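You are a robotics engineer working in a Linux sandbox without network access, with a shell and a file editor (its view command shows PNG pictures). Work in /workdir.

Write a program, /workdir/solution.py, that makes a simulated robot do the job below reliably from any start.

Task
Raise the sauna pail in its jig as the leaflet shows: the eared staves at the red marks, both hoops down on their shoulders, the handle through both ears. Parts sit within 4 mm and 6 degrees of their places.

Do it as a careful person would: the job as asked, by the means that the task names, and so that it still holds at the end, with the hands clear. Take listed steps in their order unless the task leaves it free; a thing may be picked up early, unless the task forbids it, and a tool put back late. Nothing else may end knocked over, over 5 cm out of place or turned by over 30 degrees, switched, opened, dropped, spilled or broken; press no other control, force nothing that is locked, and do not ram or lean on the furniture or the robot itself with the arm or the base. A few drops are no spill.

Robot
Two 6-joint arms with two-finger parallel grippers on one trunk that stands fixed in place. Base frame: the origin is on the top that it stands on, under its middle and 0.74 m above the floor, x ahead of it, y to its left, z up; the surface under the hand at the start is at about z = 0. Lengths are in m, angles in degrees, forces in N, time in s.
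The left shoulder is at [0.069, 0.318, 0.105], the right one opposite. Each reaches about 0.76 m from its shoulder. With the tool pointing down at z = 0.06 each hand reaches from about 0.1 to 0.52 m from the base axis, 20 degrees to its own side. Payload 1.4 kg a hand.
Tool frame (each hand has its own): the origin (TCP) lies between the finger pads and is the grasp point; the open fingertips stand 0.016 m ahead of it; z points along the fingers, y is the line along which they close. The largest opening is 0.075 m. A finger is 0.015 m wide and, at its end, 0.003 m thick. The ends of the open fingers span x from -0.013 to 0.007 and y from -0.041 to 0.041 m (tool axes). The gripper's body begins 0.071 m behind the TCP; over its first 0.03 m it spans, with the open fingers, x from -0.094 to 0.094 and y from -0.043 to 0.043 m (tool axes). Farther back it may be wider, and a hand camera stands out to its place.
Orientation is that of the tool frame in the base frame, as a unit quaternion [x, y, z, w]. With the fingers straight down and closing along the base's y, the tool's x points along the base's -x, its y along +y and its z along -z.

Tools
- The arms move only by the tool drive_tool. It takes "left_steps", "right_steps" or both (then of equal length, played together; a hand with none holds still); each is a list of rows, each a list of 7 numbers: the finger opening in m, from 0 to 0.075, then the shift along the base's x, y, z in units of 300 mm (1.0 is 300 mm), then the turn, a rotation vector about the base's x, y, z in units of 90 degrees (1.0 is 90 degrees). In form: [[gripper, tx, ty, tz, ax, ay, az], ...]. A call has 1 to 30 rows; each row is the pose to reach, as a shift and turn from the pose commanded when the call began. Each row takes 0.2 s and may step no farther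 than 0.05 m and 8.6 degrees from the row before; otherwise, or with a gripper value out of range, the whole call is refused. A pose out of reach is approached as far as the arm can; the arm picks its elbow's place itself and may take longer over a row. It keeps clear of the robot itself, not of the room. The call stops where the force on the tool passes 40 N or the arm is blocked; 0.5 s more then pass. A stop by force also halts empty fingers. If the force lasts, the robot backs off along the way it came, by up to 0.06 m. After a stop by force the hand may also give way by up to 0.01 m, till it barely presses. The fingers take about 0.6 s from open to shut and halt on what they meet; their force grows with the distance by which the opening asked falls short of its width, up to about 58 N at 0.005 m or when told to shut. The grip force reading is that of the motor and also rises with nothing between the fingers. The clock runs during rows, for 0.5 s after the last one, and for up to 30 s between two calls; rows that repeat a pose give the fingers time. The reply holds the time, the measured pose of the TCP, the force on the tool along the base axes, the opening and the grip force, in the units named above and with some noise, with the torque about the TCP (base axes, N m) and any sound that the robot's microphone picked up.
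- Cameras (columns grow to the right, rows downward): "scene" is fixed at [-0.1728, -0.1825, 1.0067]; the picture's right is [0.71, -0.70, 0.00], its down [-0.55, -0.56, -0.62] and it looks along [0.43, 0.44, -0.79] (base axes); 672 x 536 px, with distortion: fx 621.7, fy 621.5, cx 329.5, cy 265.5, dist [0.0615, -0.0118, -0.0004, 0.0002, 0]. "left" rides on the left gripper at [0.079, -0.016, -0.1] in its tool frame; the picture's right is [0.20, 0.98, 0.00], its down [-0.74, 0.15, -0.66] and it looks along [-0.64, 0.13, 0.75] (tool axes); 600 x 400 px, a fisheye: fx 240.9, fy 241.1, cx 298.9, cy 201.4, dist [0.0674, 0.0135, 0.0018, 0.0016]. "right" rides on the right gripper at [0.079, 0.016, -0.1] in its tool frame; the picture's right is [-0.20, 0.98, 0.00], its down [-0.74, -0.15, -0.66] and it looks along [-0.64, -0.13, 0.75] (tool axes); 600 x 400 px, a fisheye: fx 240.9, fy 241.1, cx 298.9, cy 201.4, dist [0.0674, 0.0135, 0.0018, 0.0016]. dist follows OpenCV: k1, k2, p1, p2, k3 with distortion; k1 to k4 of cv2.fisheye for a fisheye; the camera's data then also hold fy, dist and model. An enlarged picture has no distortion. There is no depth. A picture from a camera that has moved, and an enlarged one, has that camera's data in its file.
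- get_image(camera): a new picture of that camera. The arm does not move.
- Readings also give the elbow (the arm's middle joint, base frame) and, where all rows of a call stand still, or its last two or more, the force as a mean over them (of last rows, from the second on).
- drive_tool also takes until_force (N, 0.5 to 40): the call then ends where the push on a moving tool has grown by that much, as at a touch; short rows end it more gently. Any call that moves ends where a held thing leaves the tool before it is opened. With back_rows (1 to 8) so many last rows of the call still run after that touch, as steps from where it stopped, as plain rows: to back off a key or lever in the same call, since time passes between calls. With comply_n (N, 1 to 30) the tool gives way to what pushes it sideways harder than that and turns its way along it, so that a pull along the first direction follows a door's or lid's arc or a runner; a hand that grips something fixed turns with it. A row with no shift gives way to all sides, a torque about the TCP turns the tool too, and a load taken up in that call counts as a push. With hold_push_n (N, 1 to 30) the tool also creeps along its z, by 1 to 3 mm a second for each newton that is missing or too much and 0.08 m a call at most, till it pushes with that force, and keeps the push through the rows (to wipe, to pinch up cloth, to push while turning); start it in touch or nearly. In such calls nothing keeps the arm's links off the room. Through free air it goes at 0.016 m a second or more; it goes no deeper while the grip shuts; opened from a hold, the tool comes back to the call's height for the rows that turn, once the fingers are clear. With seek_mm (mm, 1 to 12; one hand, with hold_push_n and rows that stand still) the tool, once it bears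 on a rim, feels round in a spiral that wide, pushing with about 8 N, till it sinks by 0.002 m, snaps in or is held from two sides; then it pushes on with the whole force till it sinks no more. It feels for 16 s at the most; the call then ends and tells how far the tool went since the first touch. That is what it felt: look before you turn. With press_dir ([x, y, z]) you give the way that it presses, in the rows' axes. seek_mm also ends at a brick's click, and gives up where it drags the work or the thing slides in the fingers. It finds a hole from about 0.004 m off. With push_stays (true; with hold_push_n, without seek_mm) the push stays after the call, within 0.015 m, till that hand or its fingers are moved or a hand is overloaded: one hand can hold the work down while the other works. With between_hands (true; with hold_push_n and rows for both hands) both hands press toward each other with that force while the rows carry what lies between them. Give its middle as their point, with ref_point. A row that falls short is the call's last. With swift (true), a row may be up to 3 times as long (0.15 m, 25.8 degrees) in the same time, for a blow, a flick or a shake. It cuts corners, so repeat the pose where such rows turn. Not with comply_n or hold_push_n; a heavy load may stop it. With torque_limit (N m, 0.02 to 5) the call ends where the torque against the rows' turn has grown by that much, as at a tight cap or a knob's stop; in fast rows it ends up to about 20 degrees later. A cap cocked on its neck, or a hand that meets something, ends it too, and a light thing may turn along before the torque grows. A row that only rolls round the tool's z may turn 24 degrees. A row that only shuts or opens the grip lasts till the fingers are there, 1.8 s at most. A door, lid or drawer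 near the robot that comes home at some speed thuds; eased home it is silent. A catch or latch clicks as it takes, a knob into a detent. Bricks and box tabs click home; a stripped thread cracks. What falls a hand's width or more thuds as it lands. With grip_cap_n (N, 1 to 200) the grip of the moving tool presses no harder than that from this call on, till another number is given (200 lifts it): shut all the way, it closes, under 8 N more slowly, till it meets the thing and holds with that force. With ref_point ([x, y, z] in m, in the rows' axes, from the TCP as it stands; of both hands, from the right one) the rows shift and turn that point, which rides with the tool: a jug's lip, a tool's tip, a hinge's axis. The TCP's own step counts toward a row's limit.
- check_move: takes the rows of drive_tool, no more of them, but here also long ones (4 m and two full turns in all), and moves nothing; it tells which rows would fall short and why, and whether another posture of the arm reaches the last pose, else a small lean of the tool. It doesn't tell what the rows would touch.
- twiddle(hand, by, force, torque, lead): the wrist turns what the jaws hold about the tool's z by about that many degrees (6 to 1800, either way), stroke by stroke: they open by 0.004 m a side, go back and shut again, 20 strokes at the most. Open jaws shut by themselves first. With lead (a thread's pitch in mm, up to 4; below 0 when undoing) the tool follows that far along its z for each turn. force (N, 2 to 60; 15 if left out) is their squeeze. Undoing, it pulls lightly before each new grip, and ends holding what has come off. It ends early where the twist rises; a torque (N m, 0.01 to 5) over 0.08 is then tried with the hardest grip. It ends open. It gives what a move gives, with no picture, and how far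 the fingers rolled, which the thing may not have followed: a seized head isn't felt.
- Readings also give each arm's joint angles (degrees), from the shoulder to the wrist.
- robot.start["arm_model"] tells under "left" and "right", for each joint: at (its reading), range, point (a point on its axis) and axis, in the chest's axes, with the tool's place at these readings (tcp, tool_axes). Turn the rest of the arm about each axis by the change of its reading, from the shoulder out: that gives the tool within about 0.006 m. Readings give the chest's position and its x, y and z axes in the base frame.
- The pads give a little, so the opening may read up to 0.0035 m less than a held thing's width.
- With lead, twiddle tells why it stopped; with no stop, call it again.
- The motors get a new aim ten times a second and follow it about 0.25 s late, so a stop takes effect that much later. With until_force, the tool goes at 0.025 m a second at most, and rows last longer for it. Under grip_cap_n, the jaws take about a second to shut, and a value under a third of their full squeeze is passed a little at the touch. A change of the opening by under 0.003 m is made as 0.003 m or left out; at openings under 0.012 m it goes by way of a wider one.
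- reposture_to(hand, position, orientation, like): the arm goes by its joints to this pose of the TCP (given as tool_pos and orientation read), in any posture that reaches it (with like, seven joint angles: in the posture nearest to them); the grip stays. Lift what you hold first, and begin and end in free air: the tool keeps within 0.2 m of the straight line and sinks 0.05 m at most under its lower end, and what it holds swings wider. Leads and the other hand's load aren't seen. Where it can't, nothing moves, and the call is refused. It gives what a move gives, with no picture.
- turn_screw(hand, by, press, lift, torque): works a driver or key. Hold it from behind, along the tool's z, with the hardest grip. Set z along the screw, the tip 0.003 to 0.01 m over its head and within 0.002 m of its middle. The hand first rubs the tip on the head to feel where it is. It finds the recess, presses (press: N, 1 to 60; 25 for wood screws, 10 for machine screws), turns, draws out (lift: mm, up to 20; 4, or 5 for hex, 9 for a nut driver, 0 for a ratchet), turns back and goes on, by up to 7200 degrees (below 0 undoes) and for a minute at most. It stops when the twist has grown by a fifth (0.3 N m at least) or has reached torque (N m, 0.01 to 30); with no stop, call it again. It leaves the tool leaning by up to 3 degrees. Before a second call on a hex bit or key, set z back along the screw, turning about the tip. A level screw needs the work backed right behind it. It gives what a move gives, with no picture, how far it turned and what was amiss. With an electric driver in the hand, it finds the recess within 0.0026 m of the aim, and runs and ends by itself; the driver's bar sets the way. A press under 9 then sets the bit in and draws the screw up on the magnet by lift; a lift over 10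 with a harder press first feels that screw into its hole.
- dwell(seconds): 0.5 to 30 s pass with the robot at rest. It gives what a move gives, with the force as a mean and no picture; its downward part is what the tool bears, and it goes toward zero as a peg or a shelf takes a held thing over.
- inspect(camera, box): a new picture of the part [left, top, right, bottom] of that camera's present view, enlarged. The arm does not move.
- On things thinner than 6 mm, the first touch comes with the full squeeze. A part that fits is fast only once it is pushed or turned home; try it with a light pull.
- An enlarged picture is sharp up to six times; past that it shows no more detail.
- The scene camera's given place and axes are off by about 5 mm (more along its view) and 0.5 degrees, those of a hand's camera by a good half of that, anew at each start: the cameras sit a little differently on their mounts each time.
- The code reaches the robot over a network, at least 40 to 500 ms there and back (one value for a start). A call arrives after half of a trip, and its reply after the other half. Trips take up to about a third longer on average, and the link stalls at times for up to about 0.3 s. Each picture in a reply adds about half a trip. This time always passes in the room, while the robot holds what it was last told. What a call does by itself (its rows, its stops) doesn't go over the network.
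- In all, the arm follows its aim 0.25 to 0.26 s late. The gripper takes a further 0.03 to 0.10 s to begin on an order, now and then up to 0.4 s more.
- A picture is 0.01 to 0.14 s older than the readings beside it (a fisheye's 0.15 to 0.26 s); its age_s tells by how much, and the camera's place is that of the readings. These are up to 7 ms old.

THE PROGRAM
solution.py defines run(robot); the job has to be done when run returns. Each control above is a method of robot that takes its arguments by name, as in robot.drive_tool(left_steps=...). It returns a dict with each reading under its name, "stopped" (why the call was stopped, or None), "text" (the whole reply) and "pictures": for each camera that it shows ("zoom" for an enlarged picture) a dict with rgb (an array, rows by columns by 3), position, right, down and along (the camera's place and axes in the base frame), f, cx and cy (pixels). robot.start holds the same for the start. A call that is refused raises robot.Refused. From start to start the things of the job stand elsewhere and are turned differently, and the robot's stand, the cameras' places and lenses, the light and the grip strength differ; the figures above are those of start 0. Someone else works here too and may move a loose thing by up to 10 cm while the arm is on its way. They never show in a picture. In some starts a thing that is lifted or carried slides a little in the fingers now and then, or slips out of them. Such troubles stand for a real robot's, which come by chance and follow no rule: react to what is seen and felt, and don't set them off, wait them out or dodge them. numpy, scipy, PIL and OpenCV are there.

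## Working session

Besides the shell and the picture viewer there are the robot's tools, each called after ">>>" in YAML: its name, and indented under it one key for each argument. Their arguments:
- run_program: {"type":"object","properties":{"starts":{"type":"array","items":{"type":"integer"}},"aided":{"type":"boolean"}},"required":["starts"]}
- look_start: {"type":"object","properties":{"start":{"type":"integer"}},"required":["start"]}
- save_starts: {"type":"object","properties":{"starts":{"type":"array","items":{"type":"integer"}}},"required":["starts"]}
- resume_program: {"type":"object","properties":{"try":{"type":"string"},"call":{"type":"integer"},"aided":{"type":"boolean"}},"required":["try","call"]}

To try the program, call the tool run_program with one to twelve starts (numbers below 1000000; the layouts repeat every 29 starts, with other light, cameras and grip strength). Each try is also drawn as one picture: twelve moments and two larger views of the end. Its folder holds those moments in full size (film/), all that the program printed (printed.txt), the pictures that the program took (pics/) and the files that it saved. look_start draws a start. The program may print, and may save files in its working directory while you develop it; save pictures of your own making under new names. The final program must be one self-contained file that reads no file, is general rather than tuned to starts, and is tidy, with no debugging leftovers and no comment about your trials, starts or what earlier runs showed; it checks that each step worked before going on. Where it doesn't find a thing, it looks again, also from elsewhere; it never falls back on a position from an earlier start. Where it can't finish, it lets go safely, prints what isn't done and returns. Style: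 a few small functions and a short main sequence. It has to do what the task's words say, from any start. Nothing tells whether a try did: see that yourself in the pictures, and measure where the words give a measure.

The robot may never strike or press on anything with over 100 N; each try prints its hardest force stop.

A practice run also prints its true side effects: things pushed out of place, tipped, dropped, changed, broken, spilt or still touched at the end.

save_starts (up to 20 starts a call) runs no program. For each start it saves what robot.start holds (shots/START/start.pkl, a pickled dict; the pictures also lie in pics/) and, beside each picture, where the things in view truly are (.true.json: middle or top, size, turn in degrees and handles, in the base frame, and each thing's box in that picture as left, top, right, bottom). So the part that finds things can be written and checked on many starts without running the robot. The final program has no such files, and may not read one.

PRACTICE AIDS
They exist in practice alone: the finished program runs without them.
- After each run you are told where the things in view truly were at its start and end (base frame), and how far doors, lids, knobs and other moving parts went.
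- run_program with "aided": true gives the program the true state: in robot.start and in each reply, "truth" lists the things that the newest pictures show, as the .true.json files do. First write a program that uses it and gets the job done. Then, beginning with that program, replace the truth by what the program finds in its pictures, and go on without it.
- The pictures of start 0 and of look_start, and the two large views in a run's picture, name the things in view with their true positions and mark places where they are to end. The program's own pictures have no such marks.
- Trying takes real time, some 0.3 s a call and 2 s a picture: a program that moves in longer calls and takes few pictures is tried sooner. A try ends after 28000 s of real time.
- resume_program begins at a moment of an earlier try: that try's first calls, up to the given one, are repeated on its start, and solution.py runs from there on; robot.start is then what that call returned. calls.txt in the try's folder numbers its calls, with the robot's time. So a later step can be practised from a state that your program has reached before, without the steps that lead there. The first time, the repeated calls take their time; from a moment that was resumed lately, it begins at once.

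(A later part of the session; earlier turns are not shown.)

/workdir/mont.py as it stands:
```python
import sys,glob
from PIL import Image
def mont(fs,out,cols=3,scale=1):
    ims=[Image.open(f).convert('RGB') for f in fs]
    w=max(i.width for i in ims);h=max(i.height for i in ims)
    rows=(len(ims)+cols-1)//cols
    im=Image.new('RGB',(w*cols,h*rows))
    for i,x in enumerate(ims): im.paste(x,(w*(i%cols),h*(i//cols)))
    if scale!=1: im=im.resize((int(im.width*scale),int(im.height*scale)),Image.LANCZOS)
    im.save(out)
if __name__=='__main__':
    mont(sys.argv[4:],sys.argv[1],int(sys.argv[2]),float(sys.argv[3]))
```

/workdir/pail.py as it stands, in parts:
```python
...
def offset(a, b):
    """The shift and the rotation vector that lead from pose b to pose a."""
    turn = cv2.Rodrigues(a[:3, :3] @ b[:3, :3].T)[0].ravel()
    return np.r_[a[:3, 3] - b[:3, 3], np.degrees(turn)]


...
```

```bash
cd /workdir; cat src/e_cell.py src/f_find.py
```

```text
# ---------------------------------------------------------------- the workplace

DOWN = frame(ry=180)
DRIFT = np.diag(np.square([0] * 6 + [0.06] * 6 + [0] * 12))
SCENE_PLAY = (0.1, 0.1, 3, 0.05, 0.05, 0.1)               # the doubt about the scene camera's pose
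GIRTH = 36                                                # the radius of the arm's links
FOUND = 0.6                                               # the share of its edges by which a thing counts as seen


def best_of(fits):
    return max(fits, key=lambda entry: entry[0], default=(0, np.eye(4)))


def looking(arm, x, y, z, lean, roll=0, swing=0):
    """A tool pose at this place that leans away from the arm's base, or swung aside from that."""
    bearing = np.degrees(np.arctan2(*((x, y, z) - apply(arm.base, arm.pivots[0]))[1::-1]))
    return frame(x, y, z, rz=bearing + swing) @ frame(ry=-lean) @ frame(rz=roll) @ DOWN


def reachable(arm, goal, point=np.eye(4)):
    """The goal for a frame that rides on the tool, leaned away from the arm's base as far as the wrist needs."""
    x, y = unit(goal[:2, 3] - apply(arm.base, arm.pivots[0])[:2])
    poses = (moved(goal, lean * np.array([0, 0, 0, y, -x, 0])) for lean in range(40))
    return next((pose for pose in poses if arm.solve(raised(pose, 5) @ inv(point)) is not None), goal)


class Cell:
    """What stands where, what the left hand holds, and the means to look and to move among it.

    The poses of the hand and of what it holds are given in the tool's frame.
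    """

    def __init__(self, robot):
        self.robot, self.arm, self.hand, self.held = robot, Arm(robot, np.eye(4)), make_hand(75), None
        self.jig, self.bottom, self.handle = make_jig(), make_bottom(), make_handle()
        self.staves = [make_stave(slot in (4, 9), in_rack(slot)) for slot in range(10)]
        self.hoops = [make_hoop("broad hoop", 78.9, 22), make_hoop("narrow hoop", 75.75, 14)]
        self.ears, self.parts = {-1: self.staves[9], 1: self.staves[4]}, [self.jig, *self.staves]
        self.shoulder = Part("shoulder", [box(-65, 65, -65, 65, -60, 130)])
        self.view = self.scene = View(robot.start["pictures"]["scene"])
        self.source = self.grip = self.play = self.width = None     # where and how the held piece was taken
        self.fallen = None

    def riders(self):
        return [(part, part.pose) for part in (self.hand, self.held) if part]

    def scenery(self, part, pose, world):
        """All things with their poses in the camera's frame; the one part takes this pose."""
        things = [(p, world @ p.pose) for p in self.parts] + [(p, self.view.tool @ at) for p, at in self.riders()]
        return [(p, at) for p, at in things if p is not part] + [(part, pose)]

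    def picture(self, camera):
        return View(self.robot.get_image(camera=camera)["pictures"][camera])

    def look(self, *viewpoint):
        """Take a picture with the hand camera and calibrate the arm on the jig in it."""
        arm = self.arm
        if viewpoint:
            self.travel(reachable(arm, looking(arm, *viewpoint)), 25)
        self.view = self.picture("left")
        self.view.tool, arm.cov = inv(arm.mount()), arm.cov + DRIFT
        return self.calibrate(self.jig, lambda z: inv(arm.pose(change=z) @ arm.mount(z)),
                              lambda pose: self.scenery(self.jig, pose, pose))

    def calibrate(self, part, place, scenery=lambda pose: []):
        arm = self.arm
        for doubt in (0, 20 * DRIFT):
            change, cov, share = fit(self.view, part, place, arm.cov + doubt, scenery)
            if share > FOUND:
                arm.error, arm.cov = arm.error + change, cov
                break
        self.view.world = inv(arm.pose() @ arm.mount())
        return share > FOUND

    def align(self, view, world, part, spread):
        """Adopt a picture of another camera, whose pose is corrected on a part that it shows."""
        self.view, view.tool = view, world @ self.arm.pose()
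        change, _, share = fit(view, part, lambda z: frame(*z) @ world @ part.pose, np.diag(np.square(spread)),
                               lambda pose: self.scenery(part, pose, pose @ inv(part.pose)))
        view.world = frame(*change) @ world
        view.tool = view.world @ self.arm.pose()
        return share > 0.45

    def enlarge(self, camera, wide, point, half, part, spread):
        """The same for an enlarged picture round a point, of a camera that has not moved since its wide one."""
        u, v = wide.project(apply(wide.world, point)).astype(int).tolist()
        close = View(self.robot.inspect(camera=camera, box=[u - half, v - half, u + half, v + half])["pictures"]["zoom"])
        return self.align(close, close.world @ wide.stated @ wide.world, part, spread)

    def overview(self, point):
        return self.enlarge("scene", self.scene, point, 110, self.jig, SCENE_PLAY)

    def measure(self, part, guess, spread, fewest=15):
        """The share of a part's edges found in the last picture, and its pose, from a guess of this spread."""
        view = self.view

        def pose(z):
            return frame(*z) @ guess if part is self.held else guess @ frame(*z)
        change, _, share = fit(view, part, lambda z: (view.tool if part is self.held else view.world) @ pose(z),
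                               np.diag(np.square(spread)), lambda at: self.scenery(part, at, view.world), fewest)
        return share, pose(change)

    def locate(self, part, spread, least=FOUND, guesses=()):
        """Correct a part's pose by the last picture, starting from it or from the guesses; whether it was seen."""
        share, pose = best_of(self.measure(part, guess, spread, 55) for guess in guesses or [part.pose])
        if share > least:
            part.pose = pose
        return share > least

    def clearance(self, q, riders, limit, skip=()):
        """How near the arm and the riders (parts with their poses in the tool's frame) come to anything."""
        pose, spine = self.arm.pose(q), self.arm.spine(q)
        parts = [part for part in self.parts if part not in skip]
        for part in parts:
            limit = part.distance(apply(inv(part.pose), spine), limit + GIRTH) - GIRTH
        for rider, place in riders:
            place = pose @ place
            limit = min(limit, (rider.wire @ place[2, :3]).min() + place[2, 3])
            for part in (*parts, self.shoulder):
                if limit > 0:
                    limit = gap(rider, place, part, part.pose, limit)
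        return limit

    def room(self, pose, opening, skip=()):
        """How well a pose of the tool, and the way up from it, keep from things and from the joints' limits."""
        total = 0
        for height in (0, 20, 45):
            q = self.arm.solve(raised(pose, height))
            if q is None:
                return -np.inf
            room = self.clearance(q, [(make_hand(opening), np.eye(4))], 30, skip)
            total -= 1 / max(0.01, min(room, 1.5 * self.arm.leeway(q)))
        return total

    def travel(self, goal, margin=10):
        """Take the tool to a pose by a way that keeps the margin, as far as the ends allow."""
        arm, riders = self.arm, self.riders()
        ends = [arm.q, arm.solve(goal)]
        require(ends[1] is not None, "a pose is out of reach")
        room = [self.clearance(q, riders, margin) for q in ends]

        def free(q):
            away = [max(0, norm((q - end) * STRIDE) - 40) for end in ends]
            need = min(margin, *[min(0.6 * r, r - 1) + 0.1 * d for r, d in zip(room, away)])
            return arm.leeway(q) > 0.5 and self.clearance(q, riders, need + 1) > need
        arm.follow(route(*ends, free))

    def set_fingers(self, opening):
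        self.arm.rest(opening)
        self.hand = make_hand(round(self.arm.width, 1))


# ---------------------------------------------------------------- finding things

TABLE_VIEWS = [(-30, -270, 250, 28, -20), (-100, 250, 250, 20, 0), (0, -260, 250, 28, -60),
               (60, 200, 250, 28, 0), (-180, -320, 250, 28, 30), (-120, 320, 250, 28, -30)]
PAIL_VIEWS = [(-20, -160, 220, 40, 60), (-20, 160, 220, 40, -40)]
HANDLE_VIEW = (-100, -10, 260, 40, -20)
SLANTS = [frame(rz=turn) @ frame(y=-80, rx=tilt) @ frame(y=80) for turn in range(0, 360, 20) for tilt in (9, 15, 21, 28)]


def grid(middle, reach, spacing=4):
    steps = np.arange(-reach, reach, spacing)
    return np.array([(x, y, 0) for x in steps for y in steps], float) + middle


def turned(angles):
    return [frame(rz=angle) for angle in angles]


def search(cell, part, spots, attitudes, spread=ON_TABLE):
    """The best fit of a part in the last picture: the share of its edges found, and its pose."""
    guesses = scan(cell.view, part, spots, attitudes)
    return best_of(cell.measure(part, guess, spread, len(part.edges) / 3) for guess in guesses)


def find_station(cell):
    """Find the jig and the leaflet in the scene picture; if the arm is in the way, raise and swing it."""
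    arm, leaflet, parts = cell.arm, make_leaflet(), cell.parts
    for swing in (0, -35, 70, 0):
        cell.view, cell.parts = cell.picture("scene"), []
        cell.view.tool = cell.view.world @ arm.pose()
        share, pose = search(cell, cell.jig, grid(arm.pivots[0] * (1, 1, 0) + (350, 0, 0), 350, 5), turned(range(-8, 9, 4)))
        leaflet_share, leaflet.pose = search(cell, leaflet, grid(pose[:3, 3] + (400, 0, 0), 280, 5), turned(range(-12, 13, 3)))
        cell.parts = parts
        if min(share, leaflet_share) > 0.48:
            break
        arm.line(reachable(arm, looking(arm, *arm.pose()[:2, 3], 250, 25)))
        arm.follow(np.linspace(arm.q, arm.q + (swing, 0, 0, 0, 0, 0), 20))
    else:
        raise Trouble("the jig and its leaflet were not found")
    arm.base, leaflet.pose, cell.scene.world = inv(pose), inv(pose) @ leaflet.pose, cell.view.world @ pose
    cell.shoulder.pose = arm.base @ frame(*arm.pivots[0])
    cell.parts.append(leaflet)


def calibrate_arm(cell):
    """Look at the jig and at the fingers in several postures, then round the table."""
    seen = 0
    for viewpoint in ((), (-70, 0, 250, 25, 0), (-30, -40, 250, 25, -80), (-30, 40, 250, 25, 80)):
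        seen += cell.look(*viewpoint)
        cell.calibrate(cell.hand, lambda z: inv(cell.arm.mount(z)))
    require(seen > 1, "the hand camera does not find the jig")
    for viewpoint in TABLE_VIEWS[:2]:
        cell.look(*viewpoint)
        for piece in (cell.bottom, *cell.hoops, cell.handle):
            if piece not in cell.parts:
                spot(cell, piece)


def spot(cell, piece):
    """Search the last picture for a loose piece, and note it if it is there."""
    spots = grid(CRADLE, 60, 3) if piece is cell.handle else grid((0, 0, 0), 550)
    share, pose = search(cell, piece, spots, turned(piece.turns), piece.spread)
    if share > (0.5 if piece in cell.hoops else FOUND):
        piece.pose = pose
        cell.parts.append(piece)


def spot_fallen(cell, hoop):
    """Search scene pictures for a fallen hoop, which may lie on a rack or lean on something."""
    spots = grid(hoop.pose[:3, 3] * (1, 1, 0), 200)
    spots, hoop.spread = spots[norm(spots, axis=1) > 110], (4, 4, 4, 2, 2, 0.01)
    for viewpoint in sorted(TABLE_VIEWS[:2], key=lambda place: place[1] * hoop.pose[1, 3]):
        cell.look(*viewpoint)
        cell.align(cell.picture("scene"), cell.scene.world, cell.jig, SCENE_PLAY)
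        for attitudes, tilt in (([frame(), frame(z=RIM)], 0.3), (SLANTS, 2)):
            share, pose = search(cell, hoop, spots, attitudes, (4, 4, 1, tilt, tilt, 0.01))
            if share > FOUND:
                hoop.pose = pose
                return cell.parts.append(hoop)


def find(cell, piece):
    """Look for a piece from one place after another, first near where it last was."""
    for viewpoint in sorted(TABLE_VIEWS, key=lambda place: norm(place[:3] - piece.pose[:3, 3])):
        if piece not in cell.parts:
            cell.look(*viewpoint)
            spot(cell, piece)
    require(piece in cell.parts, f"the {piece.name} was not found")


def confirm(cell, piece, least):
    """Look at a piece again; if it ought to show and does not, forget its place."""
    cell.look()
    first = cell.measure(piece, piece.pose, piece.spread, 70)
    share, pose = best_of([first, cell.measure(piece, first[1], piece.spread, 70)])
    if share > least:
        piece.pose = pose
    elif share:
        cell.parts.remove(piece)
        raise Trouble(f"the {piece.name} is not where it was")


def sightings(cell, piece, spread, guesses, viewpoints=((), *PAIL_VIEWS, HANDLE_VIEW)):
    """The poses at which the hand's and the scene camera find a piece, from one viewpoint after another."""
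    for viewpoint in viewpoints:
        for picture in (lambda: cell.look(*viewpoint), lambda: cell.overview(guesses[0][:3, 3])):
            if picture() and cell.locate(piece, spread, 0.45, guesses):
                yield piece.pose
```

```bash
cd /workdir; cat src/g_job.py
```

```text
# ---------------------------------------------------------------- handling

LOOSE = (0.4, 0.7, 0.4, 1.2, 0.15, 1.5)    # how a piece may shift and turn in the tool's frame
FIRM = (0.4, 0.3, 0.4, 0.5, 0.15, 0.4)     # the same for a stave, once it has been seen there
SLIDE = np.array([3, 0, 3, 0, 3, 0])


def backed(arm, pose, distance):
    """A pose of the tool drawn back upward, in the plane between the fingers."""
    across = pose[:3, 1]
    return reachable(arm, frame(*distance * unit((0, 0, 1) - across * across[2])) @ pose)


def pick(cell, piece, grasp, back, lift):
    """Grasp a piece, given the tool's pose in the piece's frame, and lift it."""
    arm = cell.arm
    cell.set_fingers(piece.width + 16)
    cell.travel(backed(arm, piece.pose @ grasp, back))
    confirm(cell, piece, 0.45)
    arm.settle(backed(arm, piece.pose @ grasp, back), tolerance=3)
    with arm.way_back():
        arm.glide(piece.pose @ grasp, stride=5)
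        arm.settle(piece.pose @ grasp, tolerance=1.2)
        confirm(cell, piece, 0.4)
        require(near(arm.pose(), piece.pose @ grasp, 6, 6), f"the fingers are not round the {piece.name}")
        cell.set_fingers(0)
        if abs(arm.width - piece.width) > 4:
            cell.set_fingers(piece.width + 16)
            raise Trouble(f"the {piece.name} is not in the fingers")
    cell.look()
    cell.parts.remove(piece)
    cell.held, cell.source, cell.play, cell.width = piece, piece.pose, LOOSE, arm.width
    cell.grip = piece.pose = inv(arm.pose()) @ piece.pose
    arm.line(over(cell, cell.source, 0, 0, lift) @ inv(piece.pose))
    carried(cell)
    if piece in cell.staves:
        cell.grip, cell.play = piece.pose, FIRM
    arm.line(over(cell, cell.source, 0, 0, lift) @ inv(piece.pose))


def over(cell, place, *shift):
    """A pose of the held piece that is shifted from a place, and leans if it has to."""
    return reachable(cell.arm, place @ frame(*shift), cell.held.pose)


def holding(cell):
    """Whether a piece is still between the fingers."""
    if cell.held and cell.arm.width < cell.width / 2:
        cell.held.pose = cell.arm.pose() @ cell.held.pose
        cell.fallen, cell.held = cell.held, None
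    return cell.held is not None


def carried(cell):
    """Look at the held piece again, which may have slid in the fingers; its pose in the jig's frame."""
    piece = cell.held
    require(holding(cell), f"the {piece.name} slipped out of the fingers")
    cell.look()
    views, tool = [cell.view], cell.arm.pose()
    if piece in cell.staves and cell.overview(apply(tool @ piece.pose, piece.middle)):
        views.insert(0, cell.view)                        # the hand's camera sees staves only edge-on
    for cell.view in views:
        share, steady = cell.measure(piece, cell.grip, cell.play, 100)
        guesses = [inv(tool) @ raised(tool @ cell.grip, -depth) for depth in (0, 6, 12) if share]
        slid_share, slid = best_of(cell.measure(piece, guess, cell.play + SLIDE, 100) for guess in guesses)
        if slid_share > max(0.45, share) + 0.1:
            cell.grip = piece.pose = steady = slid
    if share > FOUND:
        piece.pose = steady
    return tool @ piece.pose


def lower(cell, seat, height, out=0):
    """Lower the held piece onto its seat; where it catches on an edge, try again a little aside."""
    arm, piece = cell.arm, cell.held
    for x, y in ((0, 0), (1.2, 0), (0.6, 1.5), (-1, 0), (0.6, -1.5)):
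        carried(cell)
        above, low = over(cell, seat, out + x, y, height), seat @ frame(out / 2 + x, y, 3)
        arm.settle(above, piece.pose, (1, 1, 0.5, 1.2, 1.2, 1))
        if near(carried(cell), above, 3, 2.5):
            arm.line(low @ inv(piece.pose), 2, False)
            if near(carried(cell), low, 4, 3):
                return arm.line(raised(seat, -1) @ inv(piece.pose), 2, False)
            arm.glide(above, piece.pose, 4)
    raise Trouble(f"the {piece.name} does not go down")


def let_go(cell, opening, up, aside=0):
    """Open the fingers and draw them back."""
    piece, arm = cell.held, cell.arm
    piece.pose, cell.held = arm.pose() @ piece.pose, None
    cell.parts.append(piece)
    cell.set_fingers(opening)
    arm.line(reachable(arm, frame(0, aside, up) @ arm.pose()))


# ---------------------------------------------------------------- the job

# For each stave: its slot, its place round the jig, and the grasp (side, tilt, shift, height).
STAVES = [(4, 90, -1, 38, 4, 145), (9, 270, 1, 45, 8, 145),
          (0, 126, -1, 40, -7, 122), (6, 234, 1, 42, -9, 123), (5, 198, -1, -5, 0, 113), (2, 162, -1, 25, -5, 123),
          (1, 54, -1, 0, -8, 119), (3, 18, -1, 15, 0, 113), (7, 306, 1, 0, 0, 119), (8, 342, 1, 25, -5, 123)]
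# A hoop's way over the ears (shift along them, height, tilt): tilted, it is hooked over one ear first.
HOOKING = [(-4, 228, 6), (-4, 216, 6), (-4, 199, 6), (3, 199, 6), (2, 189, 0), (0, 178, 0), (0, 150, 0)]
TIP, HANDLE_GRASP = frame(y=180), frame(y=6, ry=-30) @ frame(z=1, rz=-90) @ DOWN


def place_bottom(cell):
    arm, bottom = cell.arm, cell.bottom
    seats = [frame(z=PLATFORM, rz=turn) for turn in range(0, 360, 36)]

    def room(grasp, *places):
        return max(cell.room(place @ grasp, 38, [bottom]) for place in places) - 0.2 * grasp[2, 2]
    if not holding(cell):
        find(cell, bottom)
        grasps = [inv(bottom.pose) @ looking(arm, *bottom.pose[:3, 3] + (0, 0, 38), lean, 0, swing)
                  for lean in range(10, 51, 10) for swing in range(-42, 43, 7)]
        grasps = sorted(grasps, key=lambda grasp: -room(grasp, bottom.pose))[:12]
        pick(cell, bottom, max(grasps, key=lambda grasp: room(grasp, bottom.pose) + room(grasp, *seats)), 45, 40)
    seat = max(seats, key=lambda place: room(inv(bottom.pose), place))
    cell.travel(raised(seat, 25) @ inv(bottom.pose))
    with arm.way_back():
        for height in (6, 1):
            carried(cell)
            arm.line(raised(seat, height) @ inv(bottom.pose))
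            arm.settle(raised(seat, height), bottom.pose, (1, 1, 0.6, 0.7, 0.7, 0.8), 0.45)
        require(near(carried(cell), seat, 3, 2), "the bottom does not go down")
    let_go(cell, 36, 45)
    confirm(cell, bottom, 0.45)
    require(near(bottom.pose, seat, 1.3, 1.3), "the bottom is off its seat")


def place_stave(cell, slot, angle, side, tilt, shift, height):
    arm, stave, eared = cell.arm, cell.staves[slot], height > STAVE_TOP
    seat, spread = frame(rz=angle) @ frame(INSIDE + 0.2, 0, FLOOR), (1, 1, 1, 1, 1, 2)
    if holding(cell):                                     # after trouble, show it to the scene camera
        arm.line(reachable(arm, raised(arm.pose(), 20)))
        cell.look(*TABLE_VIEWS[0])
        carried(cell)
    else:
        if stave not in cell.parts:
            places = [stave.pose, in_rack(slot), seat]
            require(next(sightings(cell, stave, spread, places), None) is not None, f"the {stave.name} was not found")
            cell.parts.append(stave)
        pick(cell, stave, frame(3.8, shift * side, height, rz=90 * side) @ DOWN @ frame(ry=-tilt), 25 if eared else 15, 27)
    cell.travel(over(cell, seat, 12, 0, 28) @ inv(stave.pose))
    carried(cell)
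    arm.settle(over(cell, seat, 5, 0, 23), stave.pose, (1, 1, 0.5, 1.2, 1.2, 1), 1)
    lower(cell, seat, 20, 1)
    let_go(cell, 20, 30 if eared else 22)
    poses = sightings(cell, stave, spread, [seat, stave.pose])
    require(any(near(pose, seat, 3, 4) for pose in poses), f"the {stave.name} is off its seat")


def place_hoop(cell, which, release):
    arm, hoop = cell.arm, cell.hoops[which]
    aside = RNG.uniform(-1.5, 1.5) if holding(cell) else 0          # a further try takes a slightly other way
    if not holding(cell):
        if hoop is cell.fallen and hoop not in cell.parts:
            if norm(hoop.pose[:2, 3]) < 25:
                return cell.parts.append(hoop)                      # it slipped out over the staves
            spot_fallen(cell, hoop)
        find(cell, hoop)
        pinch = frame(hoop.inner + 0.9, 6, hoop.height + 4.5, rz=-90) @ DOWN @ frame(ry=-38)
        poses = [hoop.pose @ frame(rz=turn) for turn in range(0, 360, 15)]
        hoop.pose = max(poses, key=lambda pose: cell.room(pose @ pinch, 18, [hoop]))
        pick(cell, hoop, pinch, 25, 30)
    way = [frame(aside, y, z, rx=tilt) @ frame(rz=145) for y, z, tilt in (*HOOKING, (0, release + 12, 0))]
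    cell.travel(way[0] @ inv(hoop.pose), 12)
    with arm.way_back():
        for pose in way[1:]:
            carried(cell)
            arm.glide(pose, hoop.pose)
            if pose is way[1]:
                arm.settle(pose, hoop.pose, (1, 1, 0.4, 1, 1, 0.1), 0.5)
        lower(cell, frame(z=release, rz=145), 12)
    let_go(cell, 6, 35)


def seat_hoop(cell, which, shoulder):
    """A hoop falls the last of its way; if it hangs, press it down with the fingertips below either ear."""
    arm, hoop, seat = cell.arm, cell.hoops[which], frame(z=shoulder)
    poses = sightings(cell, hoop, (0.5, 0.5, 3, 1, 1, 0.01), [raised(seat, z) for z in range(0, 64, 8)], PAIL_VIEWS)
    if any(near(pose, seat, 3.5, 3) for pose in poses):
        return
    cell.set_fingers(0)
    for side in cell.ears:
        tip = frame(0, side * (hoop.inner - 0.5), shoulder + hoop.height, rx=-side * 32) @ frame(ry=-31)
        tool = tip @ frame(0, side * 3, 16) @ DOWN
        above = raised(tool, hoop.pose[2, 3] - shoulder + 12)
        cell.travel(frame(y=side * 8) @ above)
        cell.look()
        arm.settle(above)
        arm.line(raised(tool, -1), 3, False)
        arm.line(frame(y=side * 8) @ above)
    raise Trouble(f"the {hoop.name} was not down")


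@contextlib.contextmanager
def onlooker(cell):
    """Bring the right hand's camera level with the ears for a while; gives its picture."""
    start, base = cell.robot.start, cell.arm.base
    home = frame(*np.multiply(start["right_tool_pos"], 1000))
    home[:3, :3] = Rotation.from_quat(start["right_orientation"]).as_matrix()
    step = offset(inv(base) @ frame(185, -370, 205, rz=72) @ frame(ry=-55) @ frame(rz=10) @ DOWN, home) / ROW

    def move(way):
        rows = [[0.075, *(way * step * min(1, i / 22)).tolist()] for i in range(1, 26)]
        require(not cell.robot.drive_tool(right_steps=rows)["stopped"], "the right arm was stopped")
    move(1)
    try:
        view = cell.picture("right")
        require(cell.align(view, view.world @ inv(base), cell.jig, (10, 10, 10, 3, 3, 3)), "the right camera does not find the jig")
        yield view
    finally:
        move(-1)


def hole(ear):
    return apply(ear.pose, np.array([3.5, 0, HOLE]))


def ear_line(cell):
    """The frame over the jig's middle whose y axis runs through the ears' holes."""
    first, way = hole(cell.ears[-1]), unit(hole(cell.ears[1]) - hole(cell.ears[-1]))
    return frame(*first - way * first[1] / way[1], *np.degrees(np.cross((0, 1, 0), way)))


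def locate_ear(cell, side):
    """Find an eared stave, which may have tipped inward over the bottom's edge."""
    pivot = frame(rz=90 * side) @ frame(INSIDE, 0, FLOOR + 21)
    guesses = [pivot @ frame(ry=-lean) @ frame(z=-21) for lean in (0, 2, 4, 6)]
    return cell.locate(cell.ears[side], (0.5, 1, 0.3, 0.5, 1, 1), 0.5, guesses)


def aim_handle(cell, wide, side, y):
    """Bring the handle's tip before an ear's hole, as the left camera and an enlarged right picture show them."""
    arm, handle, ear = cell.arm, cell.handle, cell.ears[side]
    for _ in range(5):
        require(holding(cell), "the handle slipped out of the fingers")
        cell.look()
        cell.locate(handle, (3, 1, 0.05, 0.01, 0.02, 1.5))
        cell.enlarge("right", wide, hole(ear) - (0, 0, 10), 45, ear, (0.1, 0.1, 0.1, 0.6, 0.6, 0.3))
        share, pose = best_of(cell.measure(handle, handle.pose, (0.3, 0.3, 1.6 * k, 0.01, k, 0.5)) for k in (0.6, 2.5))
        handle.pose = pose if share > 0.45 else handle.pose
        cell.locate(cell.ears[1], (0.1, 1.5, 0.3, 0.7, 0.05, 0.3), 0.55)
        goal = ear_line(cell) @ frame(y=y)
        if share > 0.45 and near(arm.pose() @ handle.pose @ TIP, goal, 1.3, 2):
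            return
        arm.settle(goal, handle.pose @ TIP, (1, 0.7, 1, 2, 0.3, 2), 0.6)
    raise Trouble("the handle's tip is not seen before the hole")


def place_handle(cell):
    arm, handle = cell.arm, cell.handle
    cell.look(*PAIL_VIEWS[0])
    for side in cell.ears:
        locate_ear(cell, side)
    if not holding(cell):
        find(cell, handle)
        pick(cell, handle, HANDLE_GRASP, 30, 40)
    cell.travel(ear_line(cell) @ frame(y=-90) @ inv(handle.pose @ TIP), 12)
    with onlooker(cell) as wide, arm.way_back():
        for side, before, beyond in ((-1, -79, 56), (1, 60, 86)):
            aim_handle(cell, wide, side, before)
            arm.glide(ear_line(cell) @ frame(y=beyond), handle.pose @ TIP)
    arm.settle(ear_line(cell) @ frame(y=86), handle.pose @ TIP, (0.5, 0.7, 0.5, 1, 0.1, 1), 1.2)
    let_go(cell, 26, 0, -25)


def straddle(side, inner, outer):
    """The opening and the tool's pose with one fingertip over the handle and one at its end, this far out."""
    opening = min(75, (outer - inner) / np.cos(np.radians(21)))
    fingertip = frame(z=FLOOR + HOLE, ry=-43 - 9 * side) @ frame(0, side * inner, 11.5, rx=-21 * side)
    return opening, fingertip @ frame(0, side * opening / 2, 16) @ DOWN


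def right_ear(cell, side, inner, outer):
    """Take an ear's inner face and the handle's end, now this far out, past their places and back to them."""
    arm, home = cell.arm, np.array([INSIDE - 6.5, 89.5])
    stages = np.linspace((inner - 13, outer + 4), home + 3, 4)
    opening, pose = straddle(side, *stages[0])
    cell.set_fingers(opening)
    cell.travel(pose @ frame(z=-25))
    cell.look()
    arm.settle(pose @ frame(z=-25), tolerance=1.5)
    for tips in (*stages, home + 7.5, home + 3, home):
        opening, pose = straddle(side, *tips)
        arm.line(pose)
        arm.settle(pose, weights=(0.5, 1, 0.7, 0.7, 0.3, 0.3), tolerance=0.9)
        if opening < arm.opening - 1:
            cell.set_fingers(opening)
            cell.look()
    cell.set_fingers(opening + 14)
    arm.line(pose @ frame(z=-25))


def true_handle(cell):
    """Sliding the handle drags the ears along: right them, and centre it between them."""
    handle = cell.handle
    handle.edges = handle.edges[abs(handle.edges[:, 1] - 90) > 60]      # only its ends tell where it lies
    for allowed in (1.2, 1.6, 2, 2.3, 2.5):
        cell.look(*HANDLE_VIEW)
        require(all([locate_ear(cell, side) for side in cell.ears]), "the ears are not seen")
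        guesses = [ear_line(cell) @ frame(y=y) for y in range(-97, -83, 3)]
        require(cell.locate(handle, (0.7, 1.2, 0.5, 0.3, 0.01, 0.3), 0.5, guesses), "the handle is not seen in the ears")
        shift = handle.pose[1, 3] + 90
        faces = {side: abs(hole(ear)[1]) - 3.5 for side, ear in cell.ears.items()}
        if min(faces.values()) > INSIDE - 1.6 * allowed and abs(shift) < allowed:
            return
        side = max(faces, key=lambda s: s * shift - 2 * faces[s])
        right_ear(cell, side, faces[side], 90 + side * shift)
    raise Trouble("the handle does not lie midway in upright ears")


def put_back(cell):
    """Set a held piece down where it was taken from."""
    if holding(cell):
        cell.travel(over(cell, cell.source, 0, 0, 30) @ inv(cell.held.pose))
        lower(cell, cell.source, 26)
        let_go(cell, cell.held.width + 12, 30)


STEPS = [("finding the jig", find_station), ("looking round", calibrate_arm), ("the bottom", place_bottom),
         *[(f"the stave at {plan[1]} degrees", place_stave, *plan) for plan in STAVES],
         ("the broad hoop", place_hoop, 0, 99.5), ("its seat", seat_hoop, 0, 44),
         ("the narrow hoop", place_hoop, 1, 134), ("its seat", seat_hoop, 1, 104),
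         ("the handle", place_handle), ("its centring", true_handle)]


def persist(cell, step, *arguments):
    """Do a step, trying again after trouble; whether it was done."""
    for _ in range(5):
        try:
            step(cell, *arguments)
            return True
        except (Trouble, cell.robot.Refused) as trouble:
            print("Trouble:", trouble)
            cell.arm.read(cell.robot.dwell(seconds=1))
    return False


def run(robot):
    cell = Cell(robot)
    for done, (_, *step) in enumerate(STEPS):
        if not persist(cell, *step):
            persist(cell, put_back)
            persist(cell, Cell.look, *HANDLE_VIEW)
            print("Not done:", ", ".join(name for name, *_ in STEPS[done:]))
            return
    print("The pail is raised.")
```

```bash
cd /workdir; cat src/z_dev.py; cat x_snap.py; cat t_e4.py; cat t_m5.py; cat t_m2.py; ls runs | tail -30
```

```text
# ================================================================ development harness
import os, pickle, time, traceback, json
np.set_printoptions(precision=2, suppress=True, linewidth=220)
CFG = json.load(open('/workdir/cfg.json'))
class Rec:
    def __init__(s, robot, n=0): s.r, s.start, s.Refused, s.n, s.truth, s.t = robot, robot.start, robot.Refused, n, None, 0
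    def __getattr__(s, name):
        f = getattr(s.r, name)
        def g(**k):
            o = f(**k); s.n += 1
            if o.get('truth'): s.truth = o['truth']
            if 'reach' in o['text'] or o.get('stopped') or 'hear' in o['text'] or 'sound' in o['text']:
                log('   !!', s.n, o.get('stopped'), [l for l in o['text'].split('\n') if 'reach' in l or 'hear' in l or 'sound' in l], both=True)
            return o
        return g
def log(*a, both=False):
    with open('log.txt', 'a') as f: print(*a, file=f)
    if both: print(*a)
_near = near
def near(pose, goal, d, a):
    r = _near(pose, goal, d, a); log('   near', r, offset(inv(goal) @ pose, np.eye(4)), d, a); return r
_require = require
def require(c, text):
    if not c: log(f'   TROUBLE at call {REC.n}:', text, both=True)
    _require(c, text)
_carried = carried
def carried(cell):
    g = cell.grip; r = _carried(cell)
    if g is not cell.grip and cell.held: log(f'   SLID at call {REC.n}', cell.held.name, offset(cell.grip @ inv(g), np.eye(4)), both=True)
    return r
_set = Cell.set_fingers
def set_fingers(s, o):
    _set(s, o)
    if o == 0: log('   width', s.arm.width)
Cell.set_fingers = set_fingers
REC = None; COUNT = [0]
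_view_init = View.__init__
def view_init(s, p):
    _view_init(s, p); s.rgb = p['rgb']; s.n = REC.n; s.ov = None
View.__init__ = view_init
_fit = fit
def fit(view, part, place, cov, scenery, *a):
    r = _fit(view, part, place, cov, scenery, *a)
    pose = place(r[0]); e = view.visible(part.edges, pose, scenery(pose))
    if CFG.get('verbose', 1) and (part.name != 'jig' or len(e)): log(f'   [{view.n}] {part.name} {r[2]:.2f} n{len(e)}', r[0] if len(r[0]) < 7 else offset(inv(pose), inv(place(0 * r[0]))))
    if CFG.get('overlay', 1):
        if view.ov is None: view.ov = cv2.resize(view.rgb[:, :, ::-1], None, fx=2, fy=2, interpolation=cv2.INTER_CUBIC)
        if len(e):
            for p in view.outline(e, pose)[1]:
                cv2.circle(view.ov, tuple(np.round((p * 2 + .5) * 16).astype(int)), 11, (0, 0, 255) if r[2] < FOUND else (255, 255, 0) if part.name == 'jig' else (0, 255, 0), -1, cv2.LINE_AA, 4)
        os.makedirs('ov', exist_ok=True); cv2.imwrite(f'ov/{view.n:04d}.jpg', view.ov)
    if CFG.get('keep'):
        os.makedirs('fits', exist_ok=True); COUNT[0] += 1
        pickle.dump(dict(n=view.n, name=part.name, pose=pose, prior=place(0 * r[0]), share=r[2], scenery=[(p.name, m) for p, m in scenery(pose)], width=REC.cell.arm.width), open(f'fits/{COUNT[0]:04d}.pkl', 'wb'))
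        if not os.path.exists(f'fits/v{view.n:04d}.png'): cv2.imwrite(f'fits/v{view.n:04d}.png', view.rgb[:, :, ::-1])
    return r
_settle = Arm.settle
def settle(s, *a, **k):
    n = REC.n; r = _settle(s, *a, **k)
    if CFG.get('verbose', 1): log(f'   settle {r:.2f} in {REC.n - n}')
    return r
Arm.settle = settle
SERVO = []
_follow = Arm.follow
def follow(s, path, *a, **k):
    q0, m0, lead = s.q.copy(), s.motor.copy(), s.lead.copy(); drive = s.drive; got = []
    s.drive = lambda aims, **o: (got.append(np.array(aims)), drive(aims, **o))
    try: _follow(s, path, *a, **k)
    finally: del s.drive
    SERVO.append(dict(n=REC.n, q0=q0, m0=m0, lead=lead, path=path, aims=got[0], q=s.q.copy(), m=s.motor.copy(), force=s.force, held=REC.cell.held and REC.cell.held.name))
Arm.follow = follow
_route = route
def route(a, b, free):
    t = time.time(); r = _route(a, b, free)
    if CFG.get('verbose', 1): log(f'   route {len(r)} rows {time.time() - t:.1f}s')
    return r
def zoom(cell, name, point, size=100):
    v = cell.view; C = inv(v.world); u = v.project(apply(inv(C), np.array([point], float)))[0]
    u = np.clip(u, size / 2, (600 - size / 2, 400 - size / 2))
    p = cell.robot.inspect(camera='left', box=[int(u[0] - size / 2), int(u[1] - size / 2), int(u[0] + size / 2), int(u[1] + size / 2)])['pictures']['zoom']
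    z = View(p); rel = inv(v.stated) @ z.stated; rel[:3, 3] = 0
    os.makedirs('zoom', exist_ok=True); cv2.imwrite(f'zoom/{name}.png', p['rgb'][:, :, ::-1])
    pickle.dump((p, C @ rel, cell.arm.pose(), {q.name + str(i): q.pose for i, q in enumerate(cell.parts)}, cell.held and cell.held.pose), open(f'zoom/{name}.pkl', 'wb'))
if CFG.get('extra'): exec(open(CFG['extra']).read())
def dump(cell):
    parts = {id(p): p for p in [*cell.parts, *cell.staves, cell.hand]}
    d = dict(cell.__dict__); d.pop('robot'); d.pop('view', None); sc = d.pop('scene'); d['scene_'] = {k: v for k, v in sc.__dict__.items() if k not in ('image', 'rgb', 'ov')}; d.pop('ears'); a = dict(cell.arm.__dict__); a.pop('robot'); d['arm'] = a
    enc = lambda v: ('P', id(v)) if isinstance(v, Part) else [enc(x) for x in v] if isinstance(v, list) else v
    for v in [*d.values(), *cell.hoops]:
        if isinstance(v, Part): parts[id(v)] = v
    return {k: enc(v) for k, v in d.items()}, {k: dict(p.__dict__) for k, p in parts.items()}
def restore(d, parts, robot):
    P = {}
    for k, v in parts.items(): P[k] = Part.__new__(Part); P[k].__dict__.update(v)
    dec = lambda v: P[v[1]] if isinstance(v, tuple) and v[0] == 'P' else [dec(x) for x in v] if isinstance(v, list) else v
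    cell = Cell.__new__(Cell); cell.__dict__.update({k: dec(v) for k, v in d.items()}); cell.robot = robot
    cell.__dict__.setdefault('fallen', None); cell.__dict__.setdefault('play', LOOSE)
    cell.ears = {-1: cell.staves[9], 1: cell.staves[4]}
    a = Arm.__new__(Arm); a.__dict__.update(d['arm']); a.robot = robot; cell.arm = a
    if 'scene_' in d: cell.scene = View.__new__(View); cell.scene.__dict__.update(d['scene_'])
    elif robot: cell.scene = View(robot.get_image(camera='scene')['pictures']['scene']); cell.scene.world = cell.scene.world @ inv(a.base)
    return cell
def run(robot):
    global REC
    REC = Rec(robot); first = 0
    if CFG.get('resume'):
        first, REC.n, d, parts = pickle.load(open(CFG['resume'], 'rb')); cell = restore(d, parts, REC)
    else: cell = Cell(REC)
    REC.cell = cell; t0 = time.time(); marks = []
    try:
        for k, (name, *step) in enumerate(STEPS[:CFG.get('stop', 99)]):
            if k < first: continue
            pickle.dump((k, REC.n, *dump(cell)), open(f'ck{k:02d}.pkl', 'wb'))
            log(f'== {k} {name}: call {REC.n}, {time.time() - t0:.0f}s'); marks.append(f'{k}:{REC.n}')
            if not persist(cell, *step): log('NOT DONE', name, both=True); pickle.dump((k, REC.n, *dump(cell)), open('ckfail.pkl', 'wb')); persist(cell, put_back); break
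        pickle.dump((k + 1, REC.n, *dump(cell)), open(f'ck{k + 1:02d}.pkl', 'wb')); log(f'== end: call {REC.n}, {time.time() - t0:.0f}s cpu {time.process_time():.0f}', *marks, both=True)
    except Exception:
        log('call', REC.n, traceback.format_exc()[-900:], both=True)
    pickle.dump(SERVO, open('servo.pkl', 'wb'))
SNAP = []
_measure = Cell.measure
def measure(s, part, guess, spread, fewest=15):
    r = _measure(s, part, guess, spread, fewest)
    al = [*s.staves, s.bottom, *s.hoops, s.handle]
    if part in al:
        SNAP.append(dict(n=s.view.n, part=al.index(part), held=s.held is part, guess=guess, spread=spread, r=r, world=s.view.world, tool=s.view.tool, width=s.arm.width,
                         poses=[p.pose for p in al], there=[p in s.parts for p in al], grip=s.grip, fisheye=s.view.fisheye))
        pickle.dump(SNAP[-1], open('snap.pkl', 'ab'))
    return r
Cell.measure = measure
from t_sl import *
import time
S.fit=S._fit
D=pickle.load(open('held.pkl','rb')); c=load('runs/037_start57/ck02.pkl')
def current(c,p,grip,tool):
    share,steady=c.measure(p,grip,FIRM,100)
    guesses=[inv(tool)@raised(tool@grip,-d) for d in (0,6,12) if share]
    s2,slid=best_of(c.measure(p,g,FIRM+SLIDE,100) for g in guesses)
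    if s2>max(.45,share)+.1: return slid,True
    return (steady if share>FOUND else grip),False
def evaluate(est,model=None,parts=range(10),slides=(0,4,8,12,20),every=1,turn=2.5,verbose=False):
    rng=np.random.default_rng(1); R={}; t=time.time()
    for run,f,e,scene in [d for d in D if d[2]['part'] in parts][::every]:
        p=setup(run,c,e,{e['n']:f}); tool=inv(e['world'])@e['tool']; ref=e['grip']
        if model: m=model(e['part'] in (4,9),p.pose); p.edges,p.planes=m.edges,m.planes
        for d in slides:
            wrong=frame(ry=rng.normal()*turn*(d>0))@inv(tool)@raised(tool@ref,d)
            pose,flag=est(c,p,wrong,tool); o=offset(inv(ref)@pose,np.eye(4))
            R.setdefault((e['part'] in (4,9),d),[]).append((abs(o[1]),abs(o[2]),abs(o[3]),flag))
            if verbose and (abs(o[1])>2 or abs(o[2])>2): print(run,e['n'],e['part'],d,o,flag)
    for k,v in sorted(R.items()):
        v=np.array(v); print('eared' if k[0] else 'plain',k[1],'n',len(v),'flag %.2f'%v[:,3].mean(),'side med/90%',np.percentile(v[:,0],[50,90]),'up',np.percentile(v[:,1],[50,90]),'ok %.2f'%np.mean((v[:,0]<2)&(v[:,1]<2.5)))
    print('time',round(time.time()-t))
if __name__=='__main__':
    evaluate(current,parts=(4,9)); evaluate(current,parts=(0,1,2,3,5,6,7,8),every=3)
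from t_mock import *
_l=S.lower; done=set()
def lower(cell,*a):
    if cell.held not in done: done.add(cell.held); raise S.Trouble('forced')
    _l(cell,*a)
S.lower=lower
_p=S.persist
def persist(cell,step,*a):
    t=time.time(); r=_p(cell,step,*a); print(step.__name__,a,r,round(time.time()-t,1),flush=True); return r
S.persist=persist
go(int(sys.argv[1]),only=17)
from t_mock import *
import cProfile,pstats
_p=S.persist
def persist(cell,step,*a):
    t=time.time(); r=_p(cell,step,*a); print(step.__name__,a,r,round(time.time()-t,1),flush=True); return r
S.persist=persist
go(int(sys.argv[1]))
032_start6
033_start6
034_start6
035_start31
035_start32
035_start35
035_start38
035_start40
035_start41
035_start43
035_start51
036_start31
036_start38
036_start44
036_start47
036_start49
036_start50
036_start51
036_start52
036_start53
037_start54
037_start55
037_start56
037_start57
037_start58
037_start59
037_start60
037_start61
037_start62
038_start61
```

```bash
cd /workdir; grep -H -E "TROUBLE|SLID" runs/037_*/log.txt | cut -c1-200; cat t_mock.py | head -80
```

```text
runs/037_start55/log.txt:   SLID at call 597 handle [-2.4   0.95  2.7  -0.02 -1.74  0.19]
runs/037_start56/log.txt:   SLID at call 208 plain stave [-1.17  0.24  2.12  0.05  1.5   0.12]
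runs/037_start56/log.txt:   SLID at call 212 plain stave [ 1.71  0.15 -1.68 -0.08 -1.76 -0.07]
runs/037_start57/log.txt:   SLID at call 75 eared stave [ 8.6  -0.78  3.24 -0.72 -4.91 -1.39]
runs/037_start57/log.txt:   SLID at call 111 eared stave [ 0.28 -1.99  1.81  1.57  1.28  0.41]
runs/037_start57/log.txt:   SLID at call 378 plain stave [ 0.54  0.21  3.89 -0.15  0.11 -1.29]
runs/037_start57/log.txt:   SLID at call 599 narrow hoop [ 0.54 -1.23  3.08  0.1   1.05  0.1 ]
runs/037_start58/log.txt:   SLID at call 297 plain stave [-0.38 -0.06  8.67 -0.   -0.76  0.13]
runs/037_start58/log.txt:   SLID at call 499 broad hoop [-1.1  -0.91  1.9  -0.53  1.    0.43]
runs/037_start59/log.txt:   SLID at call 597 handle [-3.35  1.26  3.07 -0.03 -0.97  0.33]
runs/037_start61/log.txt:   TROUBLE at call 27: the way is blocked
runs/037_start61/log.txt:   SLID at call 103 eared stave [ 6.   -0.09  1.29  0.34  2.69 -0.35]
runs/037_start61/log.txt:   TROUBLE at call 107: the way is blocked
runs/037_start61/log.txt:   SLID at call 134 eared stave [ 9.84 -0.13  8.2   0.29  1.5  -0.1 ]
runs/037_start61/log.txt:   SLID at call 168 eared stave [ 6.26 -0.05  8.04  0.2   0.5  -0.04]
runs/037_start61/log.txt:   SLID at call 272 eared stave [-1.14 -0.01 -0.9  -0.34  8.16  0.28]
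runs/037_start61/log.txt:   TROUBLE at call 301: the fingers are not round the eared stave
runs/037_start62/log.txt:   SLID at call 37 bottom [ 5.31 -0.96  7.8   2.76 -4.18  1.91]
runs/037_start62/log.txt:   SLID at call 508 narrow hoop [ 0.97  0.08  0.23 -0.05 -1.94  0.22]
"""Kinematic dry run: no vision (fits return the prior), truth for the loose pieces."""
import sys,pickle,json,time,importlib
import pail as S
from pail import *
np.set_printoptions(precision=2,suppress=True,linewidth=200)
class Mock:
    class Refused(Exception): pass
    def __init__(s,n):
        s.start=pickle.load(open(f'shots/{n}/start.pkl','rb')); s.k=Arm(s,np.eye(4)); s.q=s.k.motor.copy(); s.aim=s.k.tool; s.open=.075; s.n=0; s.rows=0
    def reply(s):
        p=s.k.nominal(s.q)[0]; q=np.insert(s.q,2,0); s.n+=1
        return {'left_joint angles':q.tolist(),'left_tool_pos':p[:3,3]/1000,'left_opening':s.open,'left_contact_force':[0,0,0],'stopped':None,'text':''}
    def drive_tool(s,left_steps=None,right_steps=None,**k):
        rows=np.array(left_steps or right_steps); assert len(rows)<=30; s.rows+=len(rows)
        P=[moved(s.aim,r[1:]*ROW) for r in rows]
        for a,b in zip([s.aim]+P,P):
            o=offset(b,a); assert norm(o[:3])<50 and norm(o[3:])<8.6,o
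        if left_steps:
            s.open=rows[-1][0] or s.want/1000
            for p in P:
                for _ in range(10):
                    now,J=s.k.nominal(s.q); s.q=s.q+np.linalg.solve(J,offset(p,now))
            s.aim=P[-1]
        return s.reply()
    def dwell(s,**k): return s.reply()
    def get_image(s,camera): s.n+=1; return {'pictures':{camera:s.start['pictures'][camera]}}
    def inspect(s,camera,box): s.n+=1; return {'pictures':{'zoom':s.start['pictures'][camera]}}
S.FRICTION[:]=0; S.BACKLASH[:]=0
S.fit=lambda view,part,place,cov,scenery,fewest=15:(np.zeros(len(cov)),cov,1.0)
_pick=S.pick
def pick(cell,piece,grasp,*a):
    cell.robot.want=piece.width
    if piece.name=='bottom': 
        t=piece.pose@grasp; print('  bottom at',piece.pose[:2,3],'lean',np.degrees(np.arccos(-t[2,2])).round(),'room',round(cell.room(t,38,[piece]),2))
    _pick(cell,piece,grasp,*a)
S.pick=pick
import os
LEAF=pickle.load(open('v/leaf.pkl','rb')) if os.path.exists('v/leaf.pkl') else {}
def go(n,override={},only=None):
    r=Mock(n); T={t['name']:t for t in json.load(open(f'shots/{n}/pics/000_scene.true.json'))['things']}
    def place(name):
        t=T[name]; c=np.array(t['centre'])*1000-(300,350,0); return frame(*override.get(name,c[:2]),0,rz=t['yaw'])
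    def spot(cell,piece):
        piece.pose=frame(*CRADLE) if piece is cell.handle else place({'bottom':'pail bottom'}.get(piece.name,piece.name)); cell.parts.append(piece)
    S.spot=spot
    def station(cell):
        arm=cell.arm; arm.lead[:]=0; arm.base=frame(-300,-350); L=make_leaflet()
        L.pose=LEAF.get(n,frame(200,-20))
        cell.parts+=[L]; cell.scene.world=cell.scene.world@inv(arm.base); cell.shoulder.pose=arm.base@frame(*arm.pivots[0])
    cell=Cell(r); station(cell); t=time.time()
    for name,*step in S.STEPS[1:only]:
        if not S.persist(cell,*step): print('FAILED',n,name); S.persist(cell,S.put_back); break
    print('start',n,'calls',r.n,'rows',r.rows,'time',round(time.time()-t)); return cell
if __name__=='__main__':
    for n in sys.argv[1:]: go(int(n))
```

```bash
cd /workdir; cat > t_cf.py <<'E'
import pickle,glob,numpy as np
from pail import *
np.set_printoptions(precision=2,suppress=True,linewidth=200)
def load(f):
    L=[]
    with open(f,'rb') as h:
        try:
            while 1: L.append(pickle.load(h))
        except EOFError: pass
    return L
R={}
for f in sorted(glob.glob('runs/03[67]_*/snap.pkl')):
    L=load(f)
    for a,b in zip(L,L[1:]):
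        if a['n']==b['n'] and a['part']==b['part'] and not a['held'] and np.allclose(b['guess'],a['r'][1]) and a['spread']==b['spread'] and a['r'][0]>0:
            k='eared' if a['part'] in (4,9) else 'plain' if a['part']<10 else ['bottom','hoop','hoop','handle'][a['part']-10]
            best=max(a['r'],b['r'],key=lambda r:r[0])
            R.setdefault(k,[]).append((a['r'][0],b['r'][0],*offset(inv(a['guess'])@best[1],np.eye(4))))
            if a['r'][0]<0.55 or b['r'][0]-a['r'][0]>.1: print(f[5:16],a['n'],k,'%.2f %.2f'%(a['r'][0],b['r'][0]),offset(inv(a['guess'])@a['r'][1],np.eye(4)),offset(inv(a['guess'])@b['r'][1],np.eye(4)))
for k,v in R.items():
    v=np.array(v); print(k,len(v),'share pct',np.percentile(v[:,0],[0,5,50]),np.percentile(v[:,:2].max(1),[0,5,50]),'sd',v[:,2:].std(0),'max',abs(v[:,2:]).max(0))
E
python3 t_cf.py
```

```text
036_start47 472 hoop 0.14 0.16 [  1.89 -13.14   0.1    0.06  -0.19   0.  ] [  3.33 -17.79  -0.34   0.33  -0.27   0.  ]
036_start49 468 hoop 0.17 0.19 [  3.41 -17.05   0.51   0.14   0.09   0.  ] [ 13.41 -18.53   0.89   0.14   0.01  -0.  ]
037_start54 19 bottom 0.08 0.11 [ 1.39  7.48  0.21 -0.02 -0.02  3.71] [10.31 16.54  0.71 -0.03 -0.04  1.42]
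037_start55 19 bottom 0.17 0.22 [  7.85 -14.89   1.14  -0.12  -0.17   7.92] [  9.51 -12.     1.29  -0.23  -0.23   9.29]
037_start61 76 eared 0.60 0.72 [-0.72  0.02 -0.06  0.   -1.01  0.03] [-0.11  0.04 -0.07  0.   -1.4  -0.24]
037_start61 292 eared 0.32 0.46 [-0.2   0.06  0.1  -0.01 -0.12  3.78] [ 0.79  0.15  0.12 -0.   -0.41  7.89]
bottom 57 share pct [0.08 0.71 0.84] [0.11 0.71 0.84] sd [2.13 2.77 0.94 0.16 0.14 1.28] max [10.31 16.54  3.55  0.46  0.61  9.29]
eared 74 share pct [0.32 0.59 0.69] [0.46 0.6  0.7 ] sd [0.64 0.09 0.12 0.01 0.21 1.54] max [2.38 0.33 0.58 0.04 1.4  8.19]
plain 288 share pct [0.57 0.66 0.75] [0.57 0.67 0.75] sd [0.17 0.08 0.11 0.01 0.09 0.22] max [0.45 0.3  0.41 0.03 0.33 0.86]
hoop 78 share pct [0.14 0.8  0.88] [0.16 0.8  0.89] sd [1.7  2.96 0.52 0.15 0.13 0.  ] max [13.41 18.53  1.95  0.37  0.27  0.  ]
handle 36 share pct [0.77 0.79 0.86] [0.8  0.8  0.86] sd [0.91 0.64 0.64 0.07 0.   0.2 ] max [2.32 1.72 1.55 0.34 0.   0.57]
```

```bash
cd /workdir; cat ov.sh; ./ov.sh 037_start61 2 0.7 292 300; grep -n -A14 "\[292\] jig" runs/037_start61/log.txt | cut -c1-150; ls runs/037_start61/pics | head -5
```

```text
#!/bin/bash
# usage: ov.sh run cols scale n1 n2 ...
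r=$(ls -d /workdir/runs/$1*|head -1); c=$2; s=$3; shift 3; f=""
for n in "$@"; do f="$f $r/ov/$(printf %04d $((10#$n))).jpg"; done
python3 /workdir/mont.py /workdir/v/a.png $c $s $f
368:   [292] jig 0.69 n29 [ 0.12  0.02  0.2  -0.09 -0.05  0.02]
369-   [292] eared stave 0.32 n150 [-0.2   0.06  0.1  -0.01 -0.12  3.78]
370-   [292] eared stave 0.46 n145 [ 0.99  0.03  0.02 -0.   -0.29  4.11]
371-   settle 2.13 in 2
372-   settle 0.63 in 0
373-   [301] jig 0.53 n53 [-0.44  0.45 -0.19 -0.01  0.17  0.11]
374-   [301] jig 0.89 n54 [-1.96 -0.09 -0.78 -0.    0.58  0.07]
375-   [301] eared stave 0.64 n197 [-0.68 -0.2  -0.34  0.02  0.24 -7.92]
376-   [301] eared stave 0.72 n198 [-0.04 -0.14 -0.24  0.02  0.06 -0.27]
377-   near False [-0.38 -0.22  1.36 -5.36  0.04 -6.31] 6 6
378-   TROUBLE at call 301: the fingers are not round the eared stave
379-   route 6 rows 0.1s
380-   [312] jig 1.00 n33 [ 0.    0.    0.15 -0.13 -0.06  0.  ]
381-   [312] eared stave 0.69 n150 [-0.17 -0.08 -0.19  0.01  0.01  0.08]
382-   [312] eared stave 0.69 n150 [ 0.   -0.04 -0.12  0.01  0.    0.  ]
000_left.json
000_left.png
000_right.json
000_right.png
000_scene.jsonTraceback (most recent call last):
  File "/workdir/mont.py", line 12, in <module>
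    mont(sys.argv[4:],sys.argv[1],int(sys.argv[2]),float(sys.argv[3]))
    ~~~~^^^^^^^^^^^^^^^^^^^^^^^^^^^^^^^^^^^^^^^^^^^^^^^^^^^^^^^^^^^^^^
  File "/workdir/mont.py", line 4, in mont
    ims=[Image.open(f).convert('RGB') for f in fs]
         ~~~~~~~~~~^^^
    fp = builtins.open(filename, "rb")
FileNotFoundError: [Errno 2] No such file or directory: '/workdir/runs/037_start61/ov/0300.jpg'
```

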